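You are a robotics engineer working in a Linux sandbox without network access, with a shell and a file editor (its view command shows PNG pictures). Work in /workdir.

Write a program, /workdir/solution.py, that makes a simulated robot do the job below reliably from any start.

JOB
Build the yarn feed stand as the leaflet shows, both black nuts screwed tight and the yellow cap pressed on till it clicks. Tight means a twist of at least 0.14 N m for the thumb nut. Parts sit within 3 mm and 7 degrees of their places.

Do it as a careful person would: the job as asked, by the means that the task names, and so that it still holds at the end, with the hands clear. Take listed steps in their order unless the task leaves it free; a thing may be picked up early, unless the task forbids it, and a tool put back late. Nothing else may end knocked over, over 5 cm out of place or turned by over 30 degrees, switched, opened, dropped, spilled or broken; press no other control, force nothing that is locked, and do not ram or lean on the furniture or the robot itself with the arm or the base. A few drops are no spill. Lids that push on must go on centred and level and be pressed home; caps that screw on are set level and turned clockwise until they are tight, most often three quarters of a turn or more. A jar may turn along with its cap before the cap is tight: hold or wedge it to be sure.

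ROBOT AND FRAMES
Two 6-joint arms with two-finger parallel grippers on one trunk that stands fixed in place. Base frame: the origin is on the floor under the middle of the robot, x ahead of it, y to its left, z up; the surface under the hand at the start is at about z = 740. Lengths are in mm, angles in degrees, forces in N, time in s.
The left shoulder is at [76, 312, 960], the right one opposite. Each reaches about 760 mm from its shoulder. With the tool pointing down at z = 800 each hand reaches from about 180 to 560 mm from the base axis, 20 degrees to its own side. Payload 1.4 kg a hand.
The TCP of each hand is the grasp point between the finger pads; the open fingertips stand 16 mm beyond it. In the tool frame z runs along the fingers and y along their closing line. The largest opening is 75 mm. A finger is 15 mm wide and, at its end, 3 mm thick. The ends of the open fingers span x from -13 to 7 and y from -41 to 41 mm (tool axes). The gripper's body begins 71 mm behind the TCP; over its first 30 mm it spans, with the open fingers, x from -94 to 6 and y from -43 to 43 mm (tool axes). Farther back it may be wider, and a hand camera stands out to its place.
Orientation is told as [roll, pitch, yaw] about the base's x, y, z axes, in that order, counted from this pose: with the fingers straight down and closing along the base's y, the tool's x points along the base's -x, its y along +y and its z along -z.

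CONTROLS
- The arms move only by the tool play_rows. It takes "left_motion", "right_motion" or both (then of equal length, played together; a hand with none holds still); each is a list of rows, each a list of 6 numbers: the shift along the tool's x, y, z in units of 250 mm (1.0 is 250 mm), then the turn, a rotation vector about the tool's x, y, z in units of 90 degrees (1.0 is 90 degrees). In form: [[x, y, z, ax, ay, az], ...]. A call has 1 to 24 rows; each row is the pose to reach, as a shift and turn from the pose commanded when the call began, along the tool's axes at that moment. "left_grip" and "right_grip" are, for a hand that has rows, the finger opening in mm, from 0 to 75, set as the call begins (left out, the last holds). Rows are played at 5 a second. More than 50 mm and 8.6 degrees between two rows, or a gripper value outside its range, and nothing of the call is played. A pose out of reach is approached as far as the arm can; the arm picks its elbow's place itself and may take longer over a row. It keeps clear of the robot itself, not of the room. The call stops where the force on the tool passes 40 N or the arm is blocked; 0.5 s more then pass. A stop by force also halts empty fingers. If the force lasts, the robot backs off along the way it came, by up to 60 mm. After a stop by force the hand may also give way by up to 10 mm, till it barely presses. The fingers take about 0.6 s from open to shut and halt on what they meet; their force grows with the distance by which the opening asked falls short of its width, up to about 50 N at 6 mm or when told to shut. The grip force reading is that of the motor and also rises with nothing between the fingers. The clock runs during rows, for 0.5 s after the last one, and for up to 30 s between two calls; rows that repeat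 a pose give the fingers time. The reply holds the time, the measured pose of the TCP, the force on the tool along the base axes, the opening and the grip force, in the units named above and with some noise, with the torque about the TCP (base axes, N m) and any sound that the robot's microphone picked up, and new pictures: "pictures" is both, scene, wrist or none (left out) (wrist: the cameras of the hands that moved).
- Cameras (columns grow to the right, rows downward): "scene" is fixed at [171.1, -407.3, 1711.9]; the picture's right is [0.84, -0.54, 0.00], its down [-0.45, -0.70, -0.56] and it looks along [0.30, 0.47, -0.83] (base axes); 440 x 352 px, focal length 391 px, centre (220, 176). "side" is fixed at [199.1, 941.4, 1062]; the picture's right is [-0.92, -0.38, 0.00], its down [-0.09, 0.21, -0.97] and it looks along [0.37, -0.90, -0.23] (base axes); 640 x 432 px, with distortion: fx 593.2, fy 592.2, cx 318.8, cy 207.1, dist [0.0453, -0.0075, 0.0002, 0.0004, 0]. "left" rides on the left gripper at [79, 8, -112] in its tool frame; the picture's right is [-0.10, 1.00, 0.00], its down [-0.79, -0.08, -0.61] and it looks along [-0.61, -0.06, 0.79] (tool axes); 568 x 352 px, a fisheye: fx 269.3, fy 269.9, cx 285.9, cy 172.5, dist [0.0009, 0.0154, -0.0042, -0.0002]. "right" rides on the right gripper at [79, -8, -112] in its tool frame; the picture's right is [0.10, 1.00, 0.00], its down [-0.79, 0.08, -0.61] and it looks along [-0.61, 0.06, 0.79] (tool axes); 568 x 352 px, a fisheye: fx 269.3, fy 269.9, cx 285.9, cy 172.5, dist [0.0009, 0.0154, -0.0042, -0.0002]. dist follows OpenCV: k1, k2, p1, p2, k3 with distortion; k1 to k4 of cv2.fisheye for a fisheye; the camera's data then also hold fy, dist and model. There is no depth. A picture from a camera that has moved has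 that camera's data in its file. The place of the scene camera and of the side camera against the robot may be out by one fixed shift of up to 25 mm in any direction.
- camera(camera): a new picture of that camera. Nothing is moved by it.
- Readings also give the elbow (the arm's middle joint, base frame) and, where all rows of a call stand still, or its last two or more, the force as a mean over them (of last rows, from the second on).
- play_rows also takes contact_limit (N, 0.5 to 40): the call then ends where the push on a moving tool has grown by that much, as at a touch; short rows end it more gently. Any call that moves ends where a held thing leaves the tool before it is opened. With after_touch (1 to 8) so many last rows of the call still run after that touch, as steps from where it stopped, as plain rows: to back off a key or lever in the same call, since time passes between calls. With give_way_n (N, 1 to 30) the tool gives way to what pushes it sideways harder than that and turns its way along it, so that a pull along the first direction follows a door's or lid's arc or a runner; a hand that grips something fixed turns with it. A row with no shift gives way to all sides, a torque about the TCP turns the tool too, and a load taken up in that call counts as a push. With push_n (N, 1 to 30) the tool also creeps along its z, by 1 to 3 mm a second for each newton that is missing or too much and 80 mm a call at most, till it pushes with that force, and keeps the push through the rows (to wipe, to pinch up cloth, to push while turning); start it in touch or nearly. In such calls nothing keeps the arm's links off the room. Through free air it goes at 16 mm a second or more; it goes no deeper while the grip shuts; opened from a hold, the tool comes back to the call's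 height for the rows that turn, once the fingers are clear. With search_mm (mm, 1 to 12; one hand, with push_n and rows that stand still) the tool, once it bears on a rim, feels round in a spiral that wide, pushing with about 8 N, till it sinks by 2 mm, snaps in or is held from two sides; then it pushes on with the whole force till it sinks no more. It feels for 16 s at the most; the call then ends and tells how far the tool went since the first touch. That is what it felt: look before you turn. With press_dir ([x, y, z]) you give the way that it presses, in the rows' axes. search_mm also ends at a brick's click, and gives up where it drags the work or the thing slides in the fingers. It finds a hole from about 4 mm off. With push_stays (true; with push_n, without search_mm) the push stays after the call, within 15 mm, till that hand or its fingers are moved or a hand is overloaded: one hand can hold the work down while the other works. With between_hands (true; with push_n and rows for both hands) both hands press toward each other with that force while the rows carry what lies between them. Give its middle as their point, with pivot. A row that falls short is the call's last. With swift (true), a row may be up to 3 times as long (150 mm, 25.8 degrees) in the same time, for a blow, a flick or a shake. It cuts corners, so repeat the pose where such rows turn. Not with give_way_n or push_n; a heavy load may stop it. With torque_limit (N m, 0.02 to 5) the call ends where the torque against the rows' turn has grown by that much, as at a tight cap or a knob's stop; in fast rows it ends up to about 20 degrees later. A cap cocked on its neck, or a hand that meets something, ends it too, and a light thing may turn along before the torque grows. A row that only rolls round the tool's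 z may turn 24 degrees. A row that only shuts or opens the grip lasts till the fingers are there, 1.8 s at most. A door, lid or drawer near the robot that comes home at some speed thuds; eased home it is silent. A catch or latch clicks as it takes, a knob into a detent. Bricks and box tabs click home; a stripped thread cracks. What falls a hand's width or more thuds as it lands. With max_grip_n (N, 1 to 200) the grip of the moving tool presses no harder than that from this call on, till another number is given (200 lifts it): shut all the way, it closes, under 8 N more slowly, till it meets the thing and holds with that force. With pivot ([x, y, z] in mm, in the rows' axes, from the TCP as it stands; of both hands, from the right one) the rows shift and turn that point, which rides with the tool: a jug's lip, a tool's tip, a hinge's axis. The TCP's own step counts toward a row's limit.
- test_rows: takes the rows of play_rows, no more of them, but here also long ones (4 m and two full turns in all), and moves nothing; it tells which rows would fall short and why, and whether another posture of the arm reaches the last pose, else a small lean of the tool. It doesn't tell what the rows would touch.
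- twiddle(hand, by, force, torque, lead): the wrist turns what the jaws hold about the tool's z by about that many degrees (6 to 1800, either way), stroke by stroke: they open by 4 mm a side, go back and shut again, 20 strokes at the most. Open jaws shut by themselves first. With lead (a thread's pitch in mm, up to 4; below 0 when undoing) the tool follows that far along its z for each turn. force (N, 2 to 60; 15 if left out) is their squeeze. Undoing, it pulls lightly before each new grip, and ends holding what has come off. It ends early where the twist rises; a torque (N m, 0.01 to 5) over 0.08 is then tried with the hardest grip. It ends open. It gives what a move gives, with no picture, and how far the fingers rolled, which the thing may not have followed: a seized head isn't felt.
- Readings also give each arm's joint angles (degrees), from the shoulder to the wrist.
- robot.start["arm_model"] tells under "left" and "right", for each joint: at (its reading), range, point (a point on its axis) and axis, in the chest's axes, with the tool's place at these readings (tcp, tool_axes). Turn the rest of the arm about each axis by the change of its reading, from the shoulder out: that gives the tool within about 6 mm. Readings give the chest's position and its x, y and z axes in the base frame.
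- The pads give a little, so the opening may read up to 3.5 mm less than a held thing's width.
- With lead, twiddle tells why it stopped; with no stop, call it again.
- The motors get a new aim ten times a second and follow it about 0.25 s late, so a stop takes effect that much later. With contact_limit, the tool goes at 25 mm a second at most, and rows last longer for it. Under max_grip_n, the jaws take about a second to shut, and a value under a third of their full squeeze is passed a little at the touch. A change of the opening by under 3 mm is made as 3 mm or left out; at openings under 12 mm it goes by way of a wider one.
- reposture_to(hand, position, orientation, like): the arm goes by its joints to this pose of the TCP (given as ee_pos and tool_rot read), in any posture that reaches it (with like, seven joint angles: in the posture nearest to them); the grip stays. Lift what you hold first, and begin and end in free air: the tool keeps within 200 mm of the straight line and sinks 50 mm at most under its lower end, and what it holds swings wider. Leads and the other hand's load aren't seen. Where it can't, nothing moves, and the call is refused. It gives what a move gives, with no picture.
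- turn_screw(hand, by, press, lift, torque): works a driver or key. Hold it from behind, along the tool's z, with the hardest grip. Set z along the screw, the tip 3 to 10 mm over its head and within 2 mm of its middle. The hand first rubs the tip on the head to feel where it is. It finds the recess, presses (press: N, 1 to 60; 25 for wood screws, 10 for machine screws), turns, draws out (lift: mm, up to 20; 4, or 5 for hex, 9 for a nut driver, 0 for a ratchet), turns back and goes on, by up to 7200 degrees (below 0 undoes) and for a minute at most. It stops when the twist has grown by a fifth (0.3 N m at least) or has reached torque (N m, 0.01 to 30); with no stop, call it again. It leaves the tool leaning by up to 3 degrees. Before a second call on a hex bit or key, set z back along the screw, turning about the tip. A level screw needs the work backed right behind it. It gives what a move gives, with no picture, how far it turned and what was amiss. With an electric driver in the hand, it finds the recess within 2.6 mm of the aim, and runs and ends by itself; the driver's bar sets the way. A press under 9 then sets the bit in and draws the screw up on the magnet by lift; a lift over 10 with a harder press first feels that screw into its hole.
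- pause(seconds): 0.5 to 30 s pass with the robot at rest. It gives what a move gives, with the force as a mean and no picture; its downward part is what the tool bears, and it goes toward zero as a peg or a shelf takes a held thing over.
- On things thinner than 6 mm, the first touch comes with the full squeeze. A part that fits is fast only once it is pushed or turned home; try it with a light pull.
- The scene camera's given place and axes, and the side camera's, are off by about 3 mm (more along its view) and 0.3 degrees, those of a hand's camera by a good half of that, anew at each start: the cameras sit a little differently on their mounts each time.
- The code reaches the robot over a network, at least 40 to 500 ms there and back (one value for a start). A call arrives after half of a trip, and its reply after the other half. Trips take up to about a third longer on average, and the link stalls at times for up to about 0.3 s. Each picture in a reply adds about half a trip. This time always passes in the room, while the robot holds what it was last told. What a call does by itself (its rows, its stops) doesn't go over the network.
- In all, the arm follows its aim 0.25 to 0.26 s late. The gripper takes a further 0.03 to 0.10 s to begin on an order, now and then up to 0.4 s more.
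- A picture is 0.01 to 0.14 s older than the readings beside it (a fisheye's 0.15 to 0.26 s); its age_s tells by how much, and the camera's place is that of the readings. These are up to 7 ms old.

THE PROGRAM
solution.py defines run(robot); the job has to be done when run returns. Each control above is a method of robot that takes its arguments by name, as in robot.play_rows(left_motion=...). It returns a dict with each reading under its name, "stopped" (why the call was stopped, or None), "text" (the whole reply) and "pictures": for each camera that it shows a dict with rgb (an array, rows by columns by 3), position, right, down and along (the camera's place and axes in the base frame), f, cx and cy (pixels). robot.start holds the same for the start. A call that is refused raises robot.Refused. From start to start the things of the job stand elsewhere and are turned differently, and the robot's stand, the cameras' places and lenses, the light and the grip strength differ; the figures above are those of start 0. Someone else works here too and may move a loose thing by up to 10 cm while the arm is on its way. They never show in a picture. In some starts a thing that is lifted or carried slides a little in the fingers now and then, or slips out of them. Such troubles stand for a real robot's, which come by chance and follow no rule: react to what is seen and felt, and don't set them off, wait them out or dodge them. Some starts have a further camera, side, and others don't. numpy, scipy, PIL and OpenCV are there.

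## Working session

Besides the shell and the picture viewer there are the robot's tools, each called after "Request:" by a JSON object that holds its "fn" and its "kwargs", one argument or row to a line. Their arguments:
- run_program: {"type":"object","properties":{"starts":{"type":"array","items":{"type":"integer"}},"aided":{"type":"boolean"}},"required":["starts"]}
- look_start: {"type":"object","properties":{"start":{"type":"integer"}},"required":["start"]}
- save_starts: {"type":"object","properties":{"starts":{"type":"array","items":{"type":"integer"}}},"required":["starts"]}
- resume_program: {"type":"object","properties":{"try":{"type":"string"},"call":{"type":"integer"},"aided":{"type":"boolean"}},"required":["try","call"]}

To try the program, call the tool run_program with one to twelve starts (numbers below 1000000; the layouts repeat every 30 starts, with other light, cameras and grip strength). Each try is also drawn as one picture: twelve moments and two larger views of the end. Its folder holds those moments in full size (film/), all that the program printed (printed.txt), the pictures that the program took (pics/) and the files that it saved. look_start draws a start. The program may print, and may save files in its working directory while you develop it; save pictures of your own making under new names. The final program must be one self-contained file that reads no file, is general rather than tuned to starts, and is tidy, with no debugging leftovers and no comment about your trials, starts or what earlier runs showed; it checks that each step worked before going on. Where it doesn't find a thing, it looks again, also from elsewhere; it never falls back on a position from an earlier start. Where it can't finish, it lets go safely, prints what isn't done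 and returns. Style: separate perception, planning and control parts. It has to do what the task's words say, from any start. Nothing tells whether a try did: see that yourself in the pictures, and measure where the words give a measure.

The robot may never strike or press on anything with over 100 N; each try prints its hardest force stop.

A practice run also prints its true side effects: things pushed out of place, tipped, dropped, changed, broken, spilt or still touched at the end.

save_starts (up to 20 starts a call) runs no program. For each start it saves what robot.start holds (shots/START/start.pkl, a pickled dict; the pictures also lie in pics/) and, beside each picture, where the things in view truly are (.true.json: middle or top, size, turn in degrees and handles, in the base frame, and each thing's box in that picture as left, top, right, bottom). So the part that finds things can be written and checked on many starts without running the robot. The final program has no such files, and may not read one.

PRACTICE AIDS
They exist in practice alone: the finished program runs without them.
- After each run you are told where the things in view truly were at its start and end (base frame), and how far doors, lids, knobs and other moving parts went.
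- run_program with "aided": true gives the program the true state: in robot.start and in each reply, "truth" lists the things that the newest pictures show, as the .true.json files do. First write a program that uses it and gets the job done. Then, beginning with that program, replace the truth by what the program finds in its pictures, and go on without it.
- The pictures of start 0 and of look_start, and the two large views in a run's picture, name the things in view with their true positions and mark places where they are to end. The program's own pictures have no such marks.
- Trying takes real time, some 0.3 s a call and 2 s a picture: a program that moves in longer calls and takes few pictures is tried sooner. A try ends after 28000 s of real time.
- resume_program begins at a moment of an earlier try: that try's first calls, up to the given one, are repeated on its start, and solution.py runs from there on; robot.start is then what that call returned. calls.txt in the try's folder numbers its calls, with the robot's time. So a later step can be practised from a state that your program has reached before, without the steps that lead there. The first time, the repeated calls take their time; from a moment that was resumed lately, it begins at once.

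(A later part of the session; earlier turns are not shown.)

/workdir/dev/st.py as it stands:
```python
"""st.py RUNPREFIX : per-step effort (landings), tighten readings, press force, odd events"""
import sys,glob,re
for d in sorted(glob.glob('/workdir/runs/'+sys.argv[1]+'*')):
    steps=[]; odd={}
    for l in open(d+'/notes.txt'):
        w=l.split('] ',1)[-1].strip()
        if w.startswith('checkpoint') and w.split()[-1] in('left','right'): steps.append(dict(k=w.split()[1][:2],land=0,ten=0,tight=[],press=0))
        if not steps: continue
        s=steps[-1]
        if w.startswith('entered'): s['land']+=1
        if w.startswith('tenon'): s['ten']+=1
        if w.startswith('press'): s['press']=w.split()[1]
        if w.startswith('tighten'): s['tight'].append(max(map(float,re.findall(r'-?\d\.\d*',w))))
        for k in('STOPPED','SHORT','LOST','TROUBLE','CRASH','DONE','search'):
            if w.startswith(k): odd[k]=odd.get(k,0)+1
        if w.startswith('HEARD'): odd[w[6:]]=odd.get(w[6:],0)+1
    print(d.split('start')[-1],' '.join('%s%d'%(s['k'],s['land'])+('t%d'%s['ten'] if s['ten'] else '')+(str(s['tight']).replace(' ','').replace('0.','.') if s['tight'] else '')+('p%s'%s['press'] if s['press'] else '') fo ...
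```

Request:
{"fn": "run_program", "kwargs": {
  "starts": [1044,1045,1046,1047,1048,1049,1050,1051,1052,1053,1054,1055]
}}

```text
start 1044: the program ran to its end; ended at 1774 s after 716 calls; force stops 0; side effects: none; picture: runs/036_start1044/film.png
truly, at the start (base frame, mm): feed stand base middle [508.0, 36.0, 779.0], turned -88.0 degrees; tension disc middle [430.0, 332.0, 752.0], turned -114.0 degrees; wax ring middle [386.0, 231.0, 754.0], turned -114.0 degrees; brass weight middle [453.0, 382.0, 753.0], turned -114.0 degrees; cone seat middle [642.0, 179.0, 745.0], turned -93.0 degrees; yarn cone middle [618.0, -234.0, 785.0], turned -89.0 degrees; tension disc middle [411.0, -285.0, 752.0], turned -80.0 degrees; wax ring middle [392.0, -177.0, 754.0], turned -80.0 degrees; brass weight middle [421.0, -340.0, 753.0], turned -80.0 degrees; cone seat middle [519.0, -192.0, 745.0], turned -80.0 degrees; yarn cone middle [550.0, 304.0, 785.0], turned -111.0 degrees; square mast middle [672.0, -88.0, 837.0], turned -90.0 degrees; guide bar middle [628.0, 389.0, 747.0], turned -84.0 degrees; thumb nut middle [408.0, 282.0, 754.0], turned -114.0 degrees; thumb nut middle [402.0, -231.0, 754.0], turned -80.0 degrees; mast cap middle [523.0, -289.0, 748.0], turned -79.0 degrees
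truly, at the end (base frame, mm): feed stand base middle [508.0, 36.0, 779.0], turned -88.0 degrees; tension disc middle [465.0, 79.0, 770.0], turned -149.0 degrees; wax ring middle [466.0, 79.0, 781.0], turned -127.0 degrees; brass weight middle [465.0, 79.0, 792.0], turned -149.0 degrees; cone seat middle [539.0, 127.0, 759.0], turned -87.0 degrees; yarn cone middle [540.0, 127.0, 810.0], turned -55.0 degrees; tension disc middle [469.0, -11.0, 770.0], turned -55.0 degrees; wax ring middle [469.0, -12.0, 781.0], turned -77.0 degrees; brass weight middle [469.0, -11.0, 792.0], turned -33.0 degrees; cone seat middle [546.0, -53.0, 759.0], turned -76.0 degrees; yarn cone middle [547.0, -54.0, 810.0], turned -145.0 degrees; square mast middle [542.0, 37.0, 845.0], turned -88.0 degrees; guide bar middle [542.0, 37.0, 921.0], turned 92.0 degrees; thumb nut middle [466.0, 79.0, 808.0], turned -108.0 degrees; thumb nut middle [469.0, -11.0, 808.0], turned -34.0 degrees; mast cap middle [542.0, 37.0, 936.0], turned -53.0 degrees
mast: a pose is out of the right arm's reach
mast: the right arm did not finish a move: stopped in row 8 (right hand): the arm was blocked; the commanded pose is now the measured one
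mast: the mast is out of reach

start 1045: the program ran to its end; ended at 1753 s after 704 calls; force stops 0; side effects: none; picture: runs/036_start1045/film.png
truly, at the start (base frame, mm): feed stand base middle [498.0, 36.0, 779.0], turned -89.0 degrees; tension disc middle [427.0, 361.0, 752.0], turned -73.0 degrees; wax ring middle [458.0, 256.0, 754.0], turned -73.0 degrees; brass weight middle [411.0, 414.0, 753.0], turned -73.0 degrees; cone seat middle [567.0, 246.0, 745.0], turned -84.0 degrees; yarn cone middle [621.0, -240.0, 785.0], turned -101.0 degrees; tension disc middle [435.0, -270.0, 752.0], turned -74.0 degrees; wax ring middle [404.0, -164.0, 754.0], turned -74.0 degrees; brass weight middle [451.0, -322.0, 753.0], turned -74.0 degrees; cone seat middle [554.0, -154.0, 745.0], turned -103.0 degrees; yarn cone middle [636.0, 150.0, 785.0], turned -71.0 degrees; square mast middle [711.0, -98.0, 837.0], turned -86.0 degrees; guide bar middle [614.0, 413.0, 747.0], turned -98.0 degrees; thumb nut middle [442.0, 308.0, 754.0], turned -73.0 degrees; thumb nut middle [420.0, -217.0, 754.0], turned -74.0 degrees; mast cap middle [663.0, -167.0, 748.0], turned -81.0 degrees
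truly, at the end (base frame, mm): feed stand base middle [498.0, 36.0, 779.0], turned -89.0 degrees; tension disc middle [458.0, 81.0, 770.0], turned -106.0 degrees; wax ring middle [458.0, 81.0, 781.0], turned -84.0 degrees; brass weight middle [457.0, 81.0, 792.0], turned -110.0 degrees; cone seat middle [532.0, 126.0, 759.0], turned -101.0 degrees; yarn cone middle [533.0, 126.0, 810.0], turned -68.0 degrees; tension disc middle [459.0, -10.0, 770.0], turned -48.0 degrees; wax ring middle [459.0, -10.0, 781.0], turned -71.0 degrees; brass weight middle [458.0, -10.0, 792.0], turned -28.0 degrees; cone seat middle [534.0, -54.0, 759.0], turned -100.0 degrees; yarn cone middle [534.0, -55.0, 810.0], turned -88.0 degrees; square mast middle [533.0, 36.0, 845.0], turned -89.0 degrees; guide bar middle [533.0, 36.0, 921.0], turned 91.0 degrees; thumb nut middle [458.0, 80.0, 808.0], turned -86.0 degrees; thumb nut middle [459.0, -10.0, 808.0], turned -21.0 degrees; mast cap middle [533.0, 36.0, 936.0], turned -57.0 degrees

start 1046: the program ran to its end; ended at 1610 s after 615 calls; force stops 0; side effects: none; picture: runs/036_start1046/film.png
truly, at the start (base frame, mm): feed stand base middle [538.0, 28.0, 779.0], turned -94.0 degrees; tension disc middle [407.0, 286.0, 752.0], turned -90.0 degrees; wax ring middle [407.0, 176.0, 754.0], turned -90.0 degrees; brass weight middle [407.0, 341.0, 753.0], turned -90.0 degrees; cone seat middle [541.0, 222.0, 745.0], turned -113.0 degrees; yarn cone middle [618.0, -285.0, 785.0], turned -76.0 degrees; tension disc middle [359.0, -142.0, 752.0], turned -108.0 degrees; wax ring middle [394.0, -38.0, 754.0], turned -108.0 degrees; brass weight middle [342.0, -194.0, 753.0], turned -108.0 degrees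; cone seat middle [494.0, -198.0, 745.0], turned -78.0 degrees; yarn cone middle [648.0, 221.0, 785.0], turned -92.0 degrees; square mast middle [690.0, -152.0, 837.0], turned -90.0 degrees; guide bar middle [552.0, 423.0, 747.0], turned -107.0 degrees; thumb nut middle [407.0, 231.0, 754.0], turned -90.0 degrees; thumb nut middle [377.0, -90.0, 754.0], turned -108.0 degrees; mast cap middle [552.0, -310.0, 748.0], turned -110.0 degrees
truly, at the end (base frame, mm): feed stand base middle [538.0, 28.0, 779.0], turned -94.0 degrees; tension disc middle [501.0, 76.0, 770.0], turned -104.0 degrees; wax ring middle [501.0, 76.0, 781.0], turned -104.0 degrees; brass weight middle [502.0, 76.0, 792.0], turned -129.0 degrees; cone seat middle [579.0, 116.0, 759.0], turned -126.0 degrees; yarn cone middle [579.0, 115.0, 810.0], turned -39.0 degrees; tension disc middle [496.0, -14.0, 770.0], turned -102.0 degrees; wax ring middle [496.0, -14.0, 781.0], turned -111.0 degrees; brass weight middle [495.0, -14.0, 792.0], turned -102.0 degrees; cone seat middle [568.0, -64.0, 759.0], turned -62.0 degrees; yarn cone middle [568.0, -64.0, 810.0], turned -115.0 degrees; square mast middle [573.0, 26.0, 845.0], turned -94.0 degrees; guide bar middle [573.0, 26.0, 921.0], turned 87.0 degrees; thumb nut middle [501.0, 76.0, 808.0], turned -86.0 degrees; thumb nut middle [496.0, -14.0, 808.0], turned -100.0 degrees; mast cap middle [573.0, 26.0, 936.0], turned -72.0 degrees

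start 1047: the program ran to its end; ended at 1586 s after 640 calls; force stops 0; side effects: none; picture: runs/036_start1047/film.png
truly, at the start (base frame, mm): feed stand base middle [504.0, 36.0, 779.0], turned -88.0 degrees; tension disc middle [367.0, 271.0, 752.0], turned -91.0 degrees; wax ring middle [365.0, 161.0, 754.0], turned -91.0 degrees; brass weight middle [368.0, 326.0, 753.0], turned -91.0 degrees; cone seat middle [500.0, 231.0, 745.0], turned -77.0 degrees; yarn cone middle [683.0, -293.0, 785.0], turned -129.0 degrees; tension disc middle [441.0, -292.0, 752.0], turned -91.0 degrees; wax ring middle [443.0, -182.0, 754.0], turned -91.0 degrees; brass weight middle [440.0, -347.0, 753.0], turned -91.0 degrees; cone seat middle [582.0, -192.0, 745.0], turned -90.0 degrees; yarn cone middle [631.0, 208.0, 785.0], turned -91.0 degrees; square mast middle [676.0, -137.0, 837.0], turned -111.0 degrees; guide bar middle [579.0, 378.0, 747.0], turned -80.0 degrees; thumb nut middle [366.0, 216.0, 754.0], turned -91.0 degrees; thumb nut middle [442.0, -237.0, 754.0], turned -91.0 degrees; mast cap middle [516.0, -289.0, 748.0], turned -92.0 degrees
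truly, at the end (base frame, mm): feed stand base middle [504.0, 36.0, 779.0], turned -88.0 degrees; tension disc middle [462.0, 80.0, 770.0], turned -110.0 degrees; wax ring middle [462.0, 80.0, 781.0], turned -90.0 degrees; brass weight middle [463.0, 80.0, 792.0], turned -130.0 degrees; cone seat middle [536.0, 127.0, 759.0], turned -87.0 degrees; yarn cone middle [537.0, 126.0, 810.0], turned -88.0 degrees; tension disc middle [465.0, -10.0, 770.0], turned -35.0 degrees; wax ring middle [466.0, -10.0, 781.0], turned -73.0 degrees; brass weight middle [465.0, -11.0, 792.0], turned -48.0 degrees; cone seat middle [541.0, -54.0, 759.0], turned -79.0 degrees; yarn cone middle [541.0, -53.0, 810.0], turned -121.0 degrees; square mast middle [539.0, 37.0, 845.0], turned -88.0 degrees; guide bar middle [538.0, 36.0, 921.0], turned -88.0 degrees; thumb nut middle [463.0, 80.0, 808.0], turned -84.0 degrees; thumb nut middle [465.0, -10.0, 808.0], turned -46.0 degrees; mast cap middle [539.0, 37.0, 936.0], turned -62.0 degrees

start 1048: the program ran to its end; ended at 1627 s after 607 calls; force stops 0; side effects: none; picture: runs/036_start1048/film.png
truly, at the start (base frame, mm): feed stand base middle [515.0, 30.0, 779.0], turned -86.0 degrees; tension disc middle [427.0, 319.0, 752.0], turned -98.0 degrees; wax ring middle [411.0, 211.0, 754.0], turned -98.0 degrees; brass weight middle [435.0, 374.0, 753.0], turned -98.0 degrees; cone seat middle [552.0, 221.0, 745.0], turned -93.0 degrees; yarn cone middle [636.0, -228.0, 785.0], turned -81.0 degrees; tension disc middle [372.0, -251.0, 752.0], turned -53.0 degrees; wax ring middle [306.0, -163.0, 754.0], turned -53.0 degrees; brass weight middle [405.0, -295.0, 753.0], turned -53.0 degrees; cone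 seat middle [530.0, -200.0, 745.0], turned -96.0 degrees; yarn cone middle [631.0, 215.0, 785.0], turned -86.0 degrees; square mast middle [727.0, -170.0, 837.0], turned -92.0 degrees; guide bar middle [524.0, 396.0, 747.0], turned -83.0 degrees; thumb nut middle [419.0, 265.0, 754.0], turned -98.0 degrees; thumb nut middle [339.0, -207.0, 754.0], turned -53.0 degrees; mast cap middle [611.0, -153.0, 748.0], turned -65.0 degrees
truly, at the end (base frame, mm): feed stand base middle [515.0, 30.0, 779.0], turned -86.0 degrees; tension disc middle [473.0, 72.0, 770.0], turned -135.0 degrees; wax ring middle [472.0, 72.0, 781.0], turned -106.0 degrees; brass weight middle [472.0, 72.0, 792.0], turned -134.0 degrees; cone seat middle [544.0, 122.0, 759.0], turned -118.0 degrees; yarn cone middle [544.0, 120.0, 810.0], turned -48.0 degrees; tension disc middle [478.0, -18.0, 770.0], turned -18.0 degrees; wax ring middle [478.0, -18.0, 781.0], turned -54.0 degrees; brass weight middle [478.0, -18.0, 792.0], turned -20.0 degrees; cone seat middle [556.0, -58.0, 759.0], turned -82.0 degrees; yarn cone middle [556.0, -59.0, 810.0], turned -114.0 degrees; square mast middle [550.0, 32.0, 845.0], turned -86.0 degrees; guide bar middle [550.0, 32.0, 921.0], turned 96.0 degrees; thumb nut middle [473.0, 72.0, 808.0], turned -98.0 degrees; thumb nut middle [478.0, -18.0, 808.0], turned -29.0 degrees; mast cap middle [550.0, 32.0, 936.0], turned -51.0 degrees
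cone seat: the cone seat is not where it was

start 1049: the program ran to its end; ended at 1472 s after 596 calls; force stops 0; side effects: none; picture: runs/036_start1049/film.png
truly, at the start (base frame, mm): feed stand base middle [511.0, 26.0, 779.0], turned -89.0 degrees; tension disc middle [444.0, 313.0, 752.0], turned -98.0 degrees; wax ring middle [428.0, 204.0, 754.0], turned -98.0 degrees; brass weight middle [452.0, 367.0, 753.0], turned -98.0 degrees; cone seat middle [538.0, 227.0, 745.0], turned -88.0 degrees; yarn cone middle [571.0, -339.0, 785.0], turned -91.0 degrees; tension disc middle [451.0, -300.0, 752.0], turned -84.0 degrees; wax ring middle [439.0, -191.0, 754.0], turned -84.0 degrees; brass weight middle [457.0, -355.0, 753.0], turned -84.0 degrees; cone seat middle [551.0, -164.0, 745.0], turned -73.0 degrees; yarn cone middle [678.0, 130.0, 785.0], turned -110.0 degrees; square mast middle [691.0, -90.0, 837.0], turned -59.0 degrees; guide bar middle [623.0, 390.0, 747.0], turned -112.0 degrees; thumb nut middle [436.0, 258.0, 754.0], turned -98.0 degrees; thumb nut middle [445.0, -245.0, 754.0], turned -84.0 degrees; mast cap middle [517.0, -244.0, 748.0], turned -123.0 degrees
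truly, at the end (base frame, mm): feed stand base middle [511.0, 26.0, 779.0], turned -89.0 degrees; tension disc middle [470.0, 70.0, 770.0], turned -119.0 degrees; wax ring middle [470.0, 71.0, 781.0], turned -119.0 degrees; brass weight middle [470.0, 71.0, 792.0], turned -142.0 degrees; cone seat middle [545.0, 117.0, 759.0], turned -98.0 degrees; yarn cone middle [545.0, 116.0, 810.0], turned -41.0 degrees; tension disc middle [471.0, -19.0, 770.0], turned -48.0 degrees; wax ring middle [472.0, -19.0, 781.0], turned -66.0 degrees; brass weight middle [472.0, -19.0, 792.0], turned -47.0 degrees; cone seat middle [548.0, -63.0, 759.0], turned -63.0 degrees; yarn cone middle [549.0, -64.0, 810.0], turned -129.0 degrees; square mast middle [546.0, 27.0, 845.0], turned -89.0 degrees; guide bar middle [546.0, 27.0, 921.0], turned 91.0 degrees; thumb nut middle [470.0, 71.0, 808.0], turned -101.0 degrees; thumb nut middle [472.0, -19.0, 808.0], turned -39.0 degrees; mast cap middle [546.0, 27.0, 936.0], turned -93.0 degrees

start 1050: the program ran to its end; ended at 1705 s after 698 calls; force stops 0; side effects: none; picture: runs/036_start1050/film.png
truly, at the start (base frame, mm): feed stand base middle [494.0, 27.0, 779.0], turned -89.0 degrees; tension disc middle [480.0, 360.0, 752.0], turned -96.0 degrees; wax ring middle [469.0, 250.0, 754.0], turned -96.0 degrees; brass weight middle [486.0, 414.0, 753.0], turned -96.0 degrees; cone seat middle [590.0, 250.0, 745.0], turned -100.0 degrees; yarn cone middle [734.0, -234.0, 785.0], turned -63.0 degrees; tension disc middle [488.0, -258.0, 752.0], turned -90.0 degrees; wax ring middle [488.0, -148.0, 754.0], turned -90.0 degrees; brass weight middle [488.0, -313.0, 753.0], turned -90.0 degrees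; cone seat middle [606.0, -158.0, 745.0], turned -90.0 degrees; yarn cone middle [650.0, 165.0, 785.0], turned -128.0 degrees; square mast middle [735.0, -97.0, 837.0], turned -106.0 degrees; guide bar middle [593.0, 416.0, 747.0], turned -96.0 degrees; thumb nut middle [475.0, 305.0, 754.0], turned -96.0 degrees; thumb nut middle [488.0, -203.0, 754.0], turned -90.0 degrees; mast cap middle [431.0, -228.0, 748.0], turned -71.0 degrees
truly, at the end (base frame, mm): feed stand base middle [494.0, 27.0, 779.0], turned -89.0 degrees; tension disc middle [453.0, 71.0, 770.0], turned -126.0 degrees; wax ring middle [453.0, 71.0, 781.0], turned -114.0 degrees; brass weight middle [453.0, 71.0, 792.0], turned -132.0 degrees; cone seat middle [527.0, 118.0, 759.0], turned -119.0 degrees; yarn cone middle [528.0, 117.0, 810.0], turned -34.0 degrees; tension disc middle [454.0, -19.0, 770.0], turned -69.0 degrees; wax ring middle [454.0, -19.0, 781.0], turned -69.0 degrees; brass weight middle [454.0, -19.0, 792.0], turned -48.0 degrees; cone seat middle [531.0, -63.0, 759.0], turned -68.0 degrees; yarn cone middle [530.0, -63.0, 810.0], turned -154.0 degrees; square mast middle [529.0, 27.0, 845.0], turned -89.0 degrees; guide bar middle [528.0, 27.0, 921.0], turned 92.0 degrees; thumb nut middle [453.0, 71.0, 808.0], turned -114.0 degrees; thumb nut middle [455.0, -19.0, 808.0], turned -46.0 degrees; mast cap middle [529.0, 27.0, 936.0], turned -50.0 degrees
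red cone: the right arm did not finish a move: stopped in row 5 (right hand): the held thing left the tool; the commanded pose is now the measured one

start 1051: the program ran to its end; ended at 1472 s after 624 calls; force stops 0; side effects: none; picture: runs/036_start1051/film.png
truly, at the start (base frame, mm): feed stand base middle [491.0, 25.0, 779.0], turned -92.0 degrees; tension disc middle [358.0, 319.0, 752.0], turned -79.0 degrees; wax ring middle [379.0, 211.0, 754.0], turned -79.0 degrees; brass weight middle [348.0, 373.0, 753.0], turned -79.0 degrees; cone seat middle [493.0, 231.0, 745.0], turned -91.0 degrees; yarn cone middle [620.0, -274.0, 785.0], turned -99.0 degrees; tension disc middle [408.0, -264.0, 752.0], turned -62.0 degrees; wax ring middle [357.0, -167.0, 754.0], turned -62.0 degrees; brass weight middle [434.0, -313.0, 753.0], turned -62.0 degrees; cone seat middle [613.0, -163.0, 745.0], turned -92.0 degrees; yarn cone middle [637.0, 242.0, 785.0], turned -100.0 degrees; square mast middle [712.0, -121.0, 837.0], turned -114.0 degrees; guide bar middle [574.0, 415.0, 747.0], turned -118.0 degrees; thumb nut middle [368.0, 265.0, 754.0], turned -79.0 degrees; thumb nut middle [383.0, -216.0, 754.0], turned -62.0 degrees; mast cap middle [530.0, -228.0, 748.0], turned -91.0 degrees
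truly, at the end (base frame, mm): feed stand base middle [491.0, 25.0, 779.0], turned -92.0 degrees; tension disc middle [452.0, 70.0, 770.0], turned -123.0 degrees; wax ring middle [451.0, 70.0, 781.0], turned -102.0 degrees; brass weight middle [452.0, 70.0, 792.0], turned -112.0 degrees; cone seat middle [528.0, 114.0, 759.0], turned -103.0 degrees; yarn cone middle [529.0, 113.0, 810.0], turned -61.0 degrees; tension disc middle [449.0, -20.0, 770.0], turned -35.0 degrees; wax ring middle [449.0, -20.0, 781.0], turned -55.0 degrees; brass weight middle [449.0, -20.0, 792.0], turned -15.0 degrees; cone seat middle [523.0, -67.0, 759.0], turned -75.0 degrees; yarn cone middle [523.0, -68.0, 810.0], turned -123.0 degrees; square mast middle [526.0, 24.0, 845.0], turned -92.0 degrees; guide bar middle [525.0, 23.0, 921.0], turned 88.0 degrees; thumb nut middle [452.0, 71.0, 808.0], turned -79.0 degrees; thumb nut middle [449.0, -19.0, 808.0], turned -18.0 degrees; mast cap middle [526.0, 24.0, 936.0], turned -64.0 degrees
blue cone: the left arm did not finish a move: stopped in row 8 (left hand): the held thing left the tool; the commanded pose is now the measured one

start 1052: the program ran to its end; ended at 1445 s after 636 calls; force stops 0; side effects: none; picture: runs/036_start1052/film.png
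truly, at the start (base frame, mm): feed stand base middle [505.0, 30.0, 779.0], turned -90.0 degrees; tension disc middle [461.0, 350.0, 752.0], turned -78.0 degrees; wax ring middle [485.0, 242.0, 754.0], turned -78.0 degrees; brass weight middle [450.0, 403.0, 753.0], turned -78.0 degrees; cone seat middle [639.0, 147.0, 745.0], turned -75.0 degrees; yarn cone middle [746.0, -201.0, 785.0], turned -116.0 degrees; tension disc middle [369.0, -198.0, 752.0], turned -95.0 degrees; wax ring middle [378.0, -89.0, 754.0], turned -95.0 degrees; brass weight middle [365.0, -253.0, 753.0], turned -95.0 degrees; cone seat middle [492.0, -188.0, 745.0], turned -80.0 degrees; yarn cone middle [643.0, 270.0, 785.0], turned -89.0 degrees; square mast middle [643.0, -187.0, 837.0], turned -101.0 degrees; guide bar middle [558.0, 423.0, 747.0], turned -94.0 degrees; thumb nut middle [473.0, 296.0, 754.0], turned -78.0 degrees; thumb nut middle [374.0, -144.0, 754.0], turned -95.0 degrees; mast cap middle [596.0, -298.0, 748.0], turned -60.0 degrees
truly, at the end (base frame, mm): feed stand base middle [505.0, 30.0, 779.0], turned -90.0 degrees; tension disc middle [465.0, 75.0, 770.0], turned -112.0 degrees; wax ring middle [465.0, 75.0, 781.0], turned -100.0 degrees; brass weight middle [465.0, 75.0, 792.0], turned -122.0 degrees; cone seat middle [540.0, 120.0, 759.0], turned -82.0 degrees; yarn cone middle [540.0, 118.0, 810.0], turned -114.0 degrees; tension disc middle [465.0, -16.0, 770.0], turned -83.0 degrees; wax ring middle [465.0, -16.0, 781.0], turned -92.0 degrees; brass weight middle [465.0, -16.0, 792.0], turned -62.0 degrees; cone seat middle [540.0, -61.0, 759.0], turned -71.0 degrees; yarn cone middle [540.0, -61.0, 810.0], turned -126.0 degrees; square mast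 middle [540.0, 30.0, 845.0], turned -90.0 degrees; guide bar middle [540.0, 29.0, 921.0], turned 90.0 degrees; thumb nut middle [465.0, 75.0, 808.0], turned -65.0 degrees; thumb nut middle [465.0, -15.0, 808.0], turned -74.0 degrees; mast cap middle [540.0, 30.0, 936.0], turned -28.0 degrees
brass weight: the left arm did not finish a move: stopped in row 5 (left hand): the held thing left the tool; the commanded pose is now the measured one

start 1053: the program ran to its end; ended at 1516 s after 625 calls; force stops 0; side effects: none; picture: runs/036_start1053/film.png
truly, at the start (base frame, mm): feed stand base middle [515.0, 32.0, 779.0], turned -93.0 degrees; tension disc middle [352.0, 301.0, 752.0], turned -114.0 degrees; wax ring middle [308.0, 200.0, 754.0], turned -114.0 degrees; brass weight middle [374.0, 352.0, 753.0], turned -114.0 degrees; cone seat middle [488.0, 266.0, 745.0], turned -65.0 degrees; yarn cone middle [556.0, -343.0, 785.0], turned -125.0 degrees; tension disc middle [371.0, -209.0, 752.0], turned -90.0 degrees; wax ring middle [372.0, -99.0, 754.0], turned -90.0 degrees; brass weight middle [371.0, -264.0, 753.0], turned -90.0 degrees; cone seat middle [512.0, -198.0, 745.0], turned -74.0 degrees; yarn cone middle [645.0, 280.0, 785.0], turned -72.0 degrees; square mast middle [694.0, -180.0, 837.0], turned -104.0 degrees; guide bar middle [513.0, 423.0, 747.0], turned -101.0 degrees; thumb nut middle [330.0, 251.0, 754.0], turned -114.0 degrees; thumb nut middle [372.0, -154.0, 754.0], turned -90.0 degrees; mast cap middle [573.0, -274.0, 748.0], turned -76.0 degrees
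truly, at the end (base frame, mm): feed stand base middle [515.0, 32.0, 779.0], turned -93.0 degrees; tension disc middle [477.0, 78.0, 770.0], turned -135.0 degrees; wax ring middle [477.0, 79.0, 781.0], turned -112.0 degrees; brass weight middle [477.0, 78.0, 792.0], turned -156.0 degrees; cone seat middle [554.0, 120.0, 759.0], turned -78.0 degrees; yarn cone middle [555.0, 120.0, 810.0], turned -78.0 degrees; tension disc middle [474.0, -12.0, 770.0], turned -60.0 degrees; wax ring middle [473.0, -12.0, 781.0], turned -83.0 degrees; brass weight middle [473.0, -11.0, 792.0], turned -60.0 degrees; cone seat middle [547.0, -60.0, 759.0], turned -57.0 degrees; yarn cone middle [546.0, -61.0, 810.0], turned -105.0 degrees; square mast middle [550.0, 30.0, 845.0], turned -93.0 degrees; guide bar middle [550.0, 30.0, 921.0], turned 88.0 degrees; thumb nut middle [477.0, 78.0, 808.0], turned -111.0 degrees; thumb nut middle [473.0, -12.0, 808.0], turned -66.0 degrees; mast cap middle [550.0, 30.0, 936.0], turned -39.0 degrees

start 1054: the program ran to its end; ended at 1684 s after 677 calls; force stops 0; side effects: none; picture: runs/036_start1054/film.png
truly, at the start (base frame, mm): feed stand base middle [499.0, 24.0, 779.0], turned -88.0 degrees; tension disc middle [372.0, 319.0, 752.0], turned -62.0 degrees; wax ring middle [423.0, 222.0, 754.0], turned -62.0 degrees; brass weight middle [346.0, 368.0, 753.0], turned -62.0 degrees; cone seat middle [515.0, 227.0, 745.0], turned -75.0 degrees; yarn cone middle [669.0, -241.0, 785.0], turned -95.0 degrees; tension disc middle [380.0, -273.0, 752.0], turned -88.0 degrees; wax ring middle [375.0, -163.0, 754.0], turned -88.0 degrees; brass weight middle [382.0, -328.0, 753.0], turned -88.0 degrees;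 cone seat middle [507.0, -185.0, 745.0], turned -89.0 degrees; yarn cone middle [643.0, 162.0, 785.0], turned -123.0 degrees; square mast middle [688.0, -140.0, 837.0], turned -61.0 degrees; guide bar middle [545.0, 420.0, 747.0], turned -103.0 degrees; thumb nut middle [397.0, 271.0, 754.0], turned -62.0 degrees; thumb nut middle [377.0, -218.0, 754.0], turned -88.0 degrees; mast cap middle [474.0, -296.0, 748.0], turned -128.0 degrees
truly, at the end (base frame, mm): feed stand base middle [499.0, 24.0, 779.0], turned -88.0 degrees; tension disc middle [457.0, 67.0, 770.0], turned -106.0 degrees; wax ring middle [457.0, 67.0, 781.0], turned -98.0 degrees; brass weight middle [457.0, 68.0, 792.0], turned -109.0 degrees; cone seat middle [531.0, 116.0, 759.0], turned -91.0 degrees; yarn cone middle [532.0, 115.0, 810.0], turned -62.0 degrees; tension disc middle [461.0, -23.0, 770.0], turned -64.0 degrees; wax ring middle [461.0, -23.0, 781.0], turned -77.0 degrees; brass weight middle [461.0, -23.0, 792.0], turned -44.0 degrees; cone seat middle [538.0, -65.0, 759.0], turned -84.0 degrees; yarn cone middle [538.0, -66.0, 810.0], turned -148.0 degrees; square mast middle [534.0, 25.0, 845.0], turned -88.0 degrees; guide bar middle [534.0, 25.0, 921.0], turned 92.0 degrees; thumb nut middle [457.0, 67.0, 808.0], turned -61.0 degrees; thumb nut middle [461.0, -23.0, 808.0], turned -38.0 degrees; mast cap middle [534.0, 25.0, 936.0], turned -94.0 degrees
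guide bar: there is no clear route for the right arm

start 1055: the program ran to its end; ended at 1699 s after 614 calls; force stops 0; side effects: none; picture: runs/036_start1055/film.png
truly, at the start (base frame, mm): feed stand base middle [505.0, 30.0, 779.0], turned -90.0 degrees; tension disc middle [430.0, 339.0, 752.0], turned -125.0 degrees; wax ring middle [368.0, 248.0, 754.0], turned -125.0 degrees; brass weight middle [462.0, 384.0, 753.0], turned -125.0 degrees; cone seat middle [631.0, 170.0, 745.0], turned -97.0 degrees; yarn cone middle [661.0, -297.0, 785.0], turned -85.0 degrees; tension disc middle [454.0, -256.0, 752.0], turned -61.0 degrees; wax ring middle [400.0, -160.0, 754.0], turned -61.0 degrees; brass weight middle [481.0, -304.0, 753.0], turned -61.0 degrees; cone seat middle [589.0, -185.0, 745.0], turned -107.0 degrees; yarn cone middle [643.0, 262.0, 785.0], turned -98.0 degrees; square mast middle [689.0, -181.0, 837.0], turned -70.0 degrees; guide bar middle [556.0, 377.0, 747.0], turned -77.0 degrees; thumb nut middle [399.0, 293.0, 754.0], turned -125.0 degrees; thumb nut middle [427.0, -208.0, 754.0], turned -61.0 degrees; mast cap middle [550.0, -266.0, 748.0], turned -126.0 degrees
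truly, at the end (base frame, mm): feed stand base middle [505.0, 30.0, 779.0], turned -90.0 degrees; tension disc middle [465.0, 75.0, 770.0], turned -153.0 degrees; wax ring middle [464.0, 75.0, 781.0], turned -145.0 degrees; brass weight middle [464.0, 75.0, 792.0], turned -167.0 degrees; cone seat middle [540.0, 119.0, 759.0], turned -96.0 degrees; yarn cone middle [542.0, 120.0, 810.0], turned -45.0 degrees; tension disc middle [465.0, -15.0, 770.0], turned -41.0 degrees; wax ring middle [465.0, -15.0, 781.0], turned -61.0 degrees; brass weight middle [465.0, -15.0, 792.0], turned -21.0 degrees; cone seat middle [540.0, -60.0, 759.0], turned -88.0 degrees; yarn cone middle [540.0, -61.0, 810.0], turned -138.0 degrees; square mast middle [540.0, 30.0, 845.0], turned -90.0 degrees; guide bar middle [540.0, 30.0, 921.0], turned -90.0 degrees; thumb nut middle [465.0, 75.0, 808.0], turned -144.0 degrees; thumb nut middle [465.0, -15.0, 808.0], turned -17.0 degrees; mast cap middle [540.0, 30.0, 936.0], turned -106.0 degrees
```

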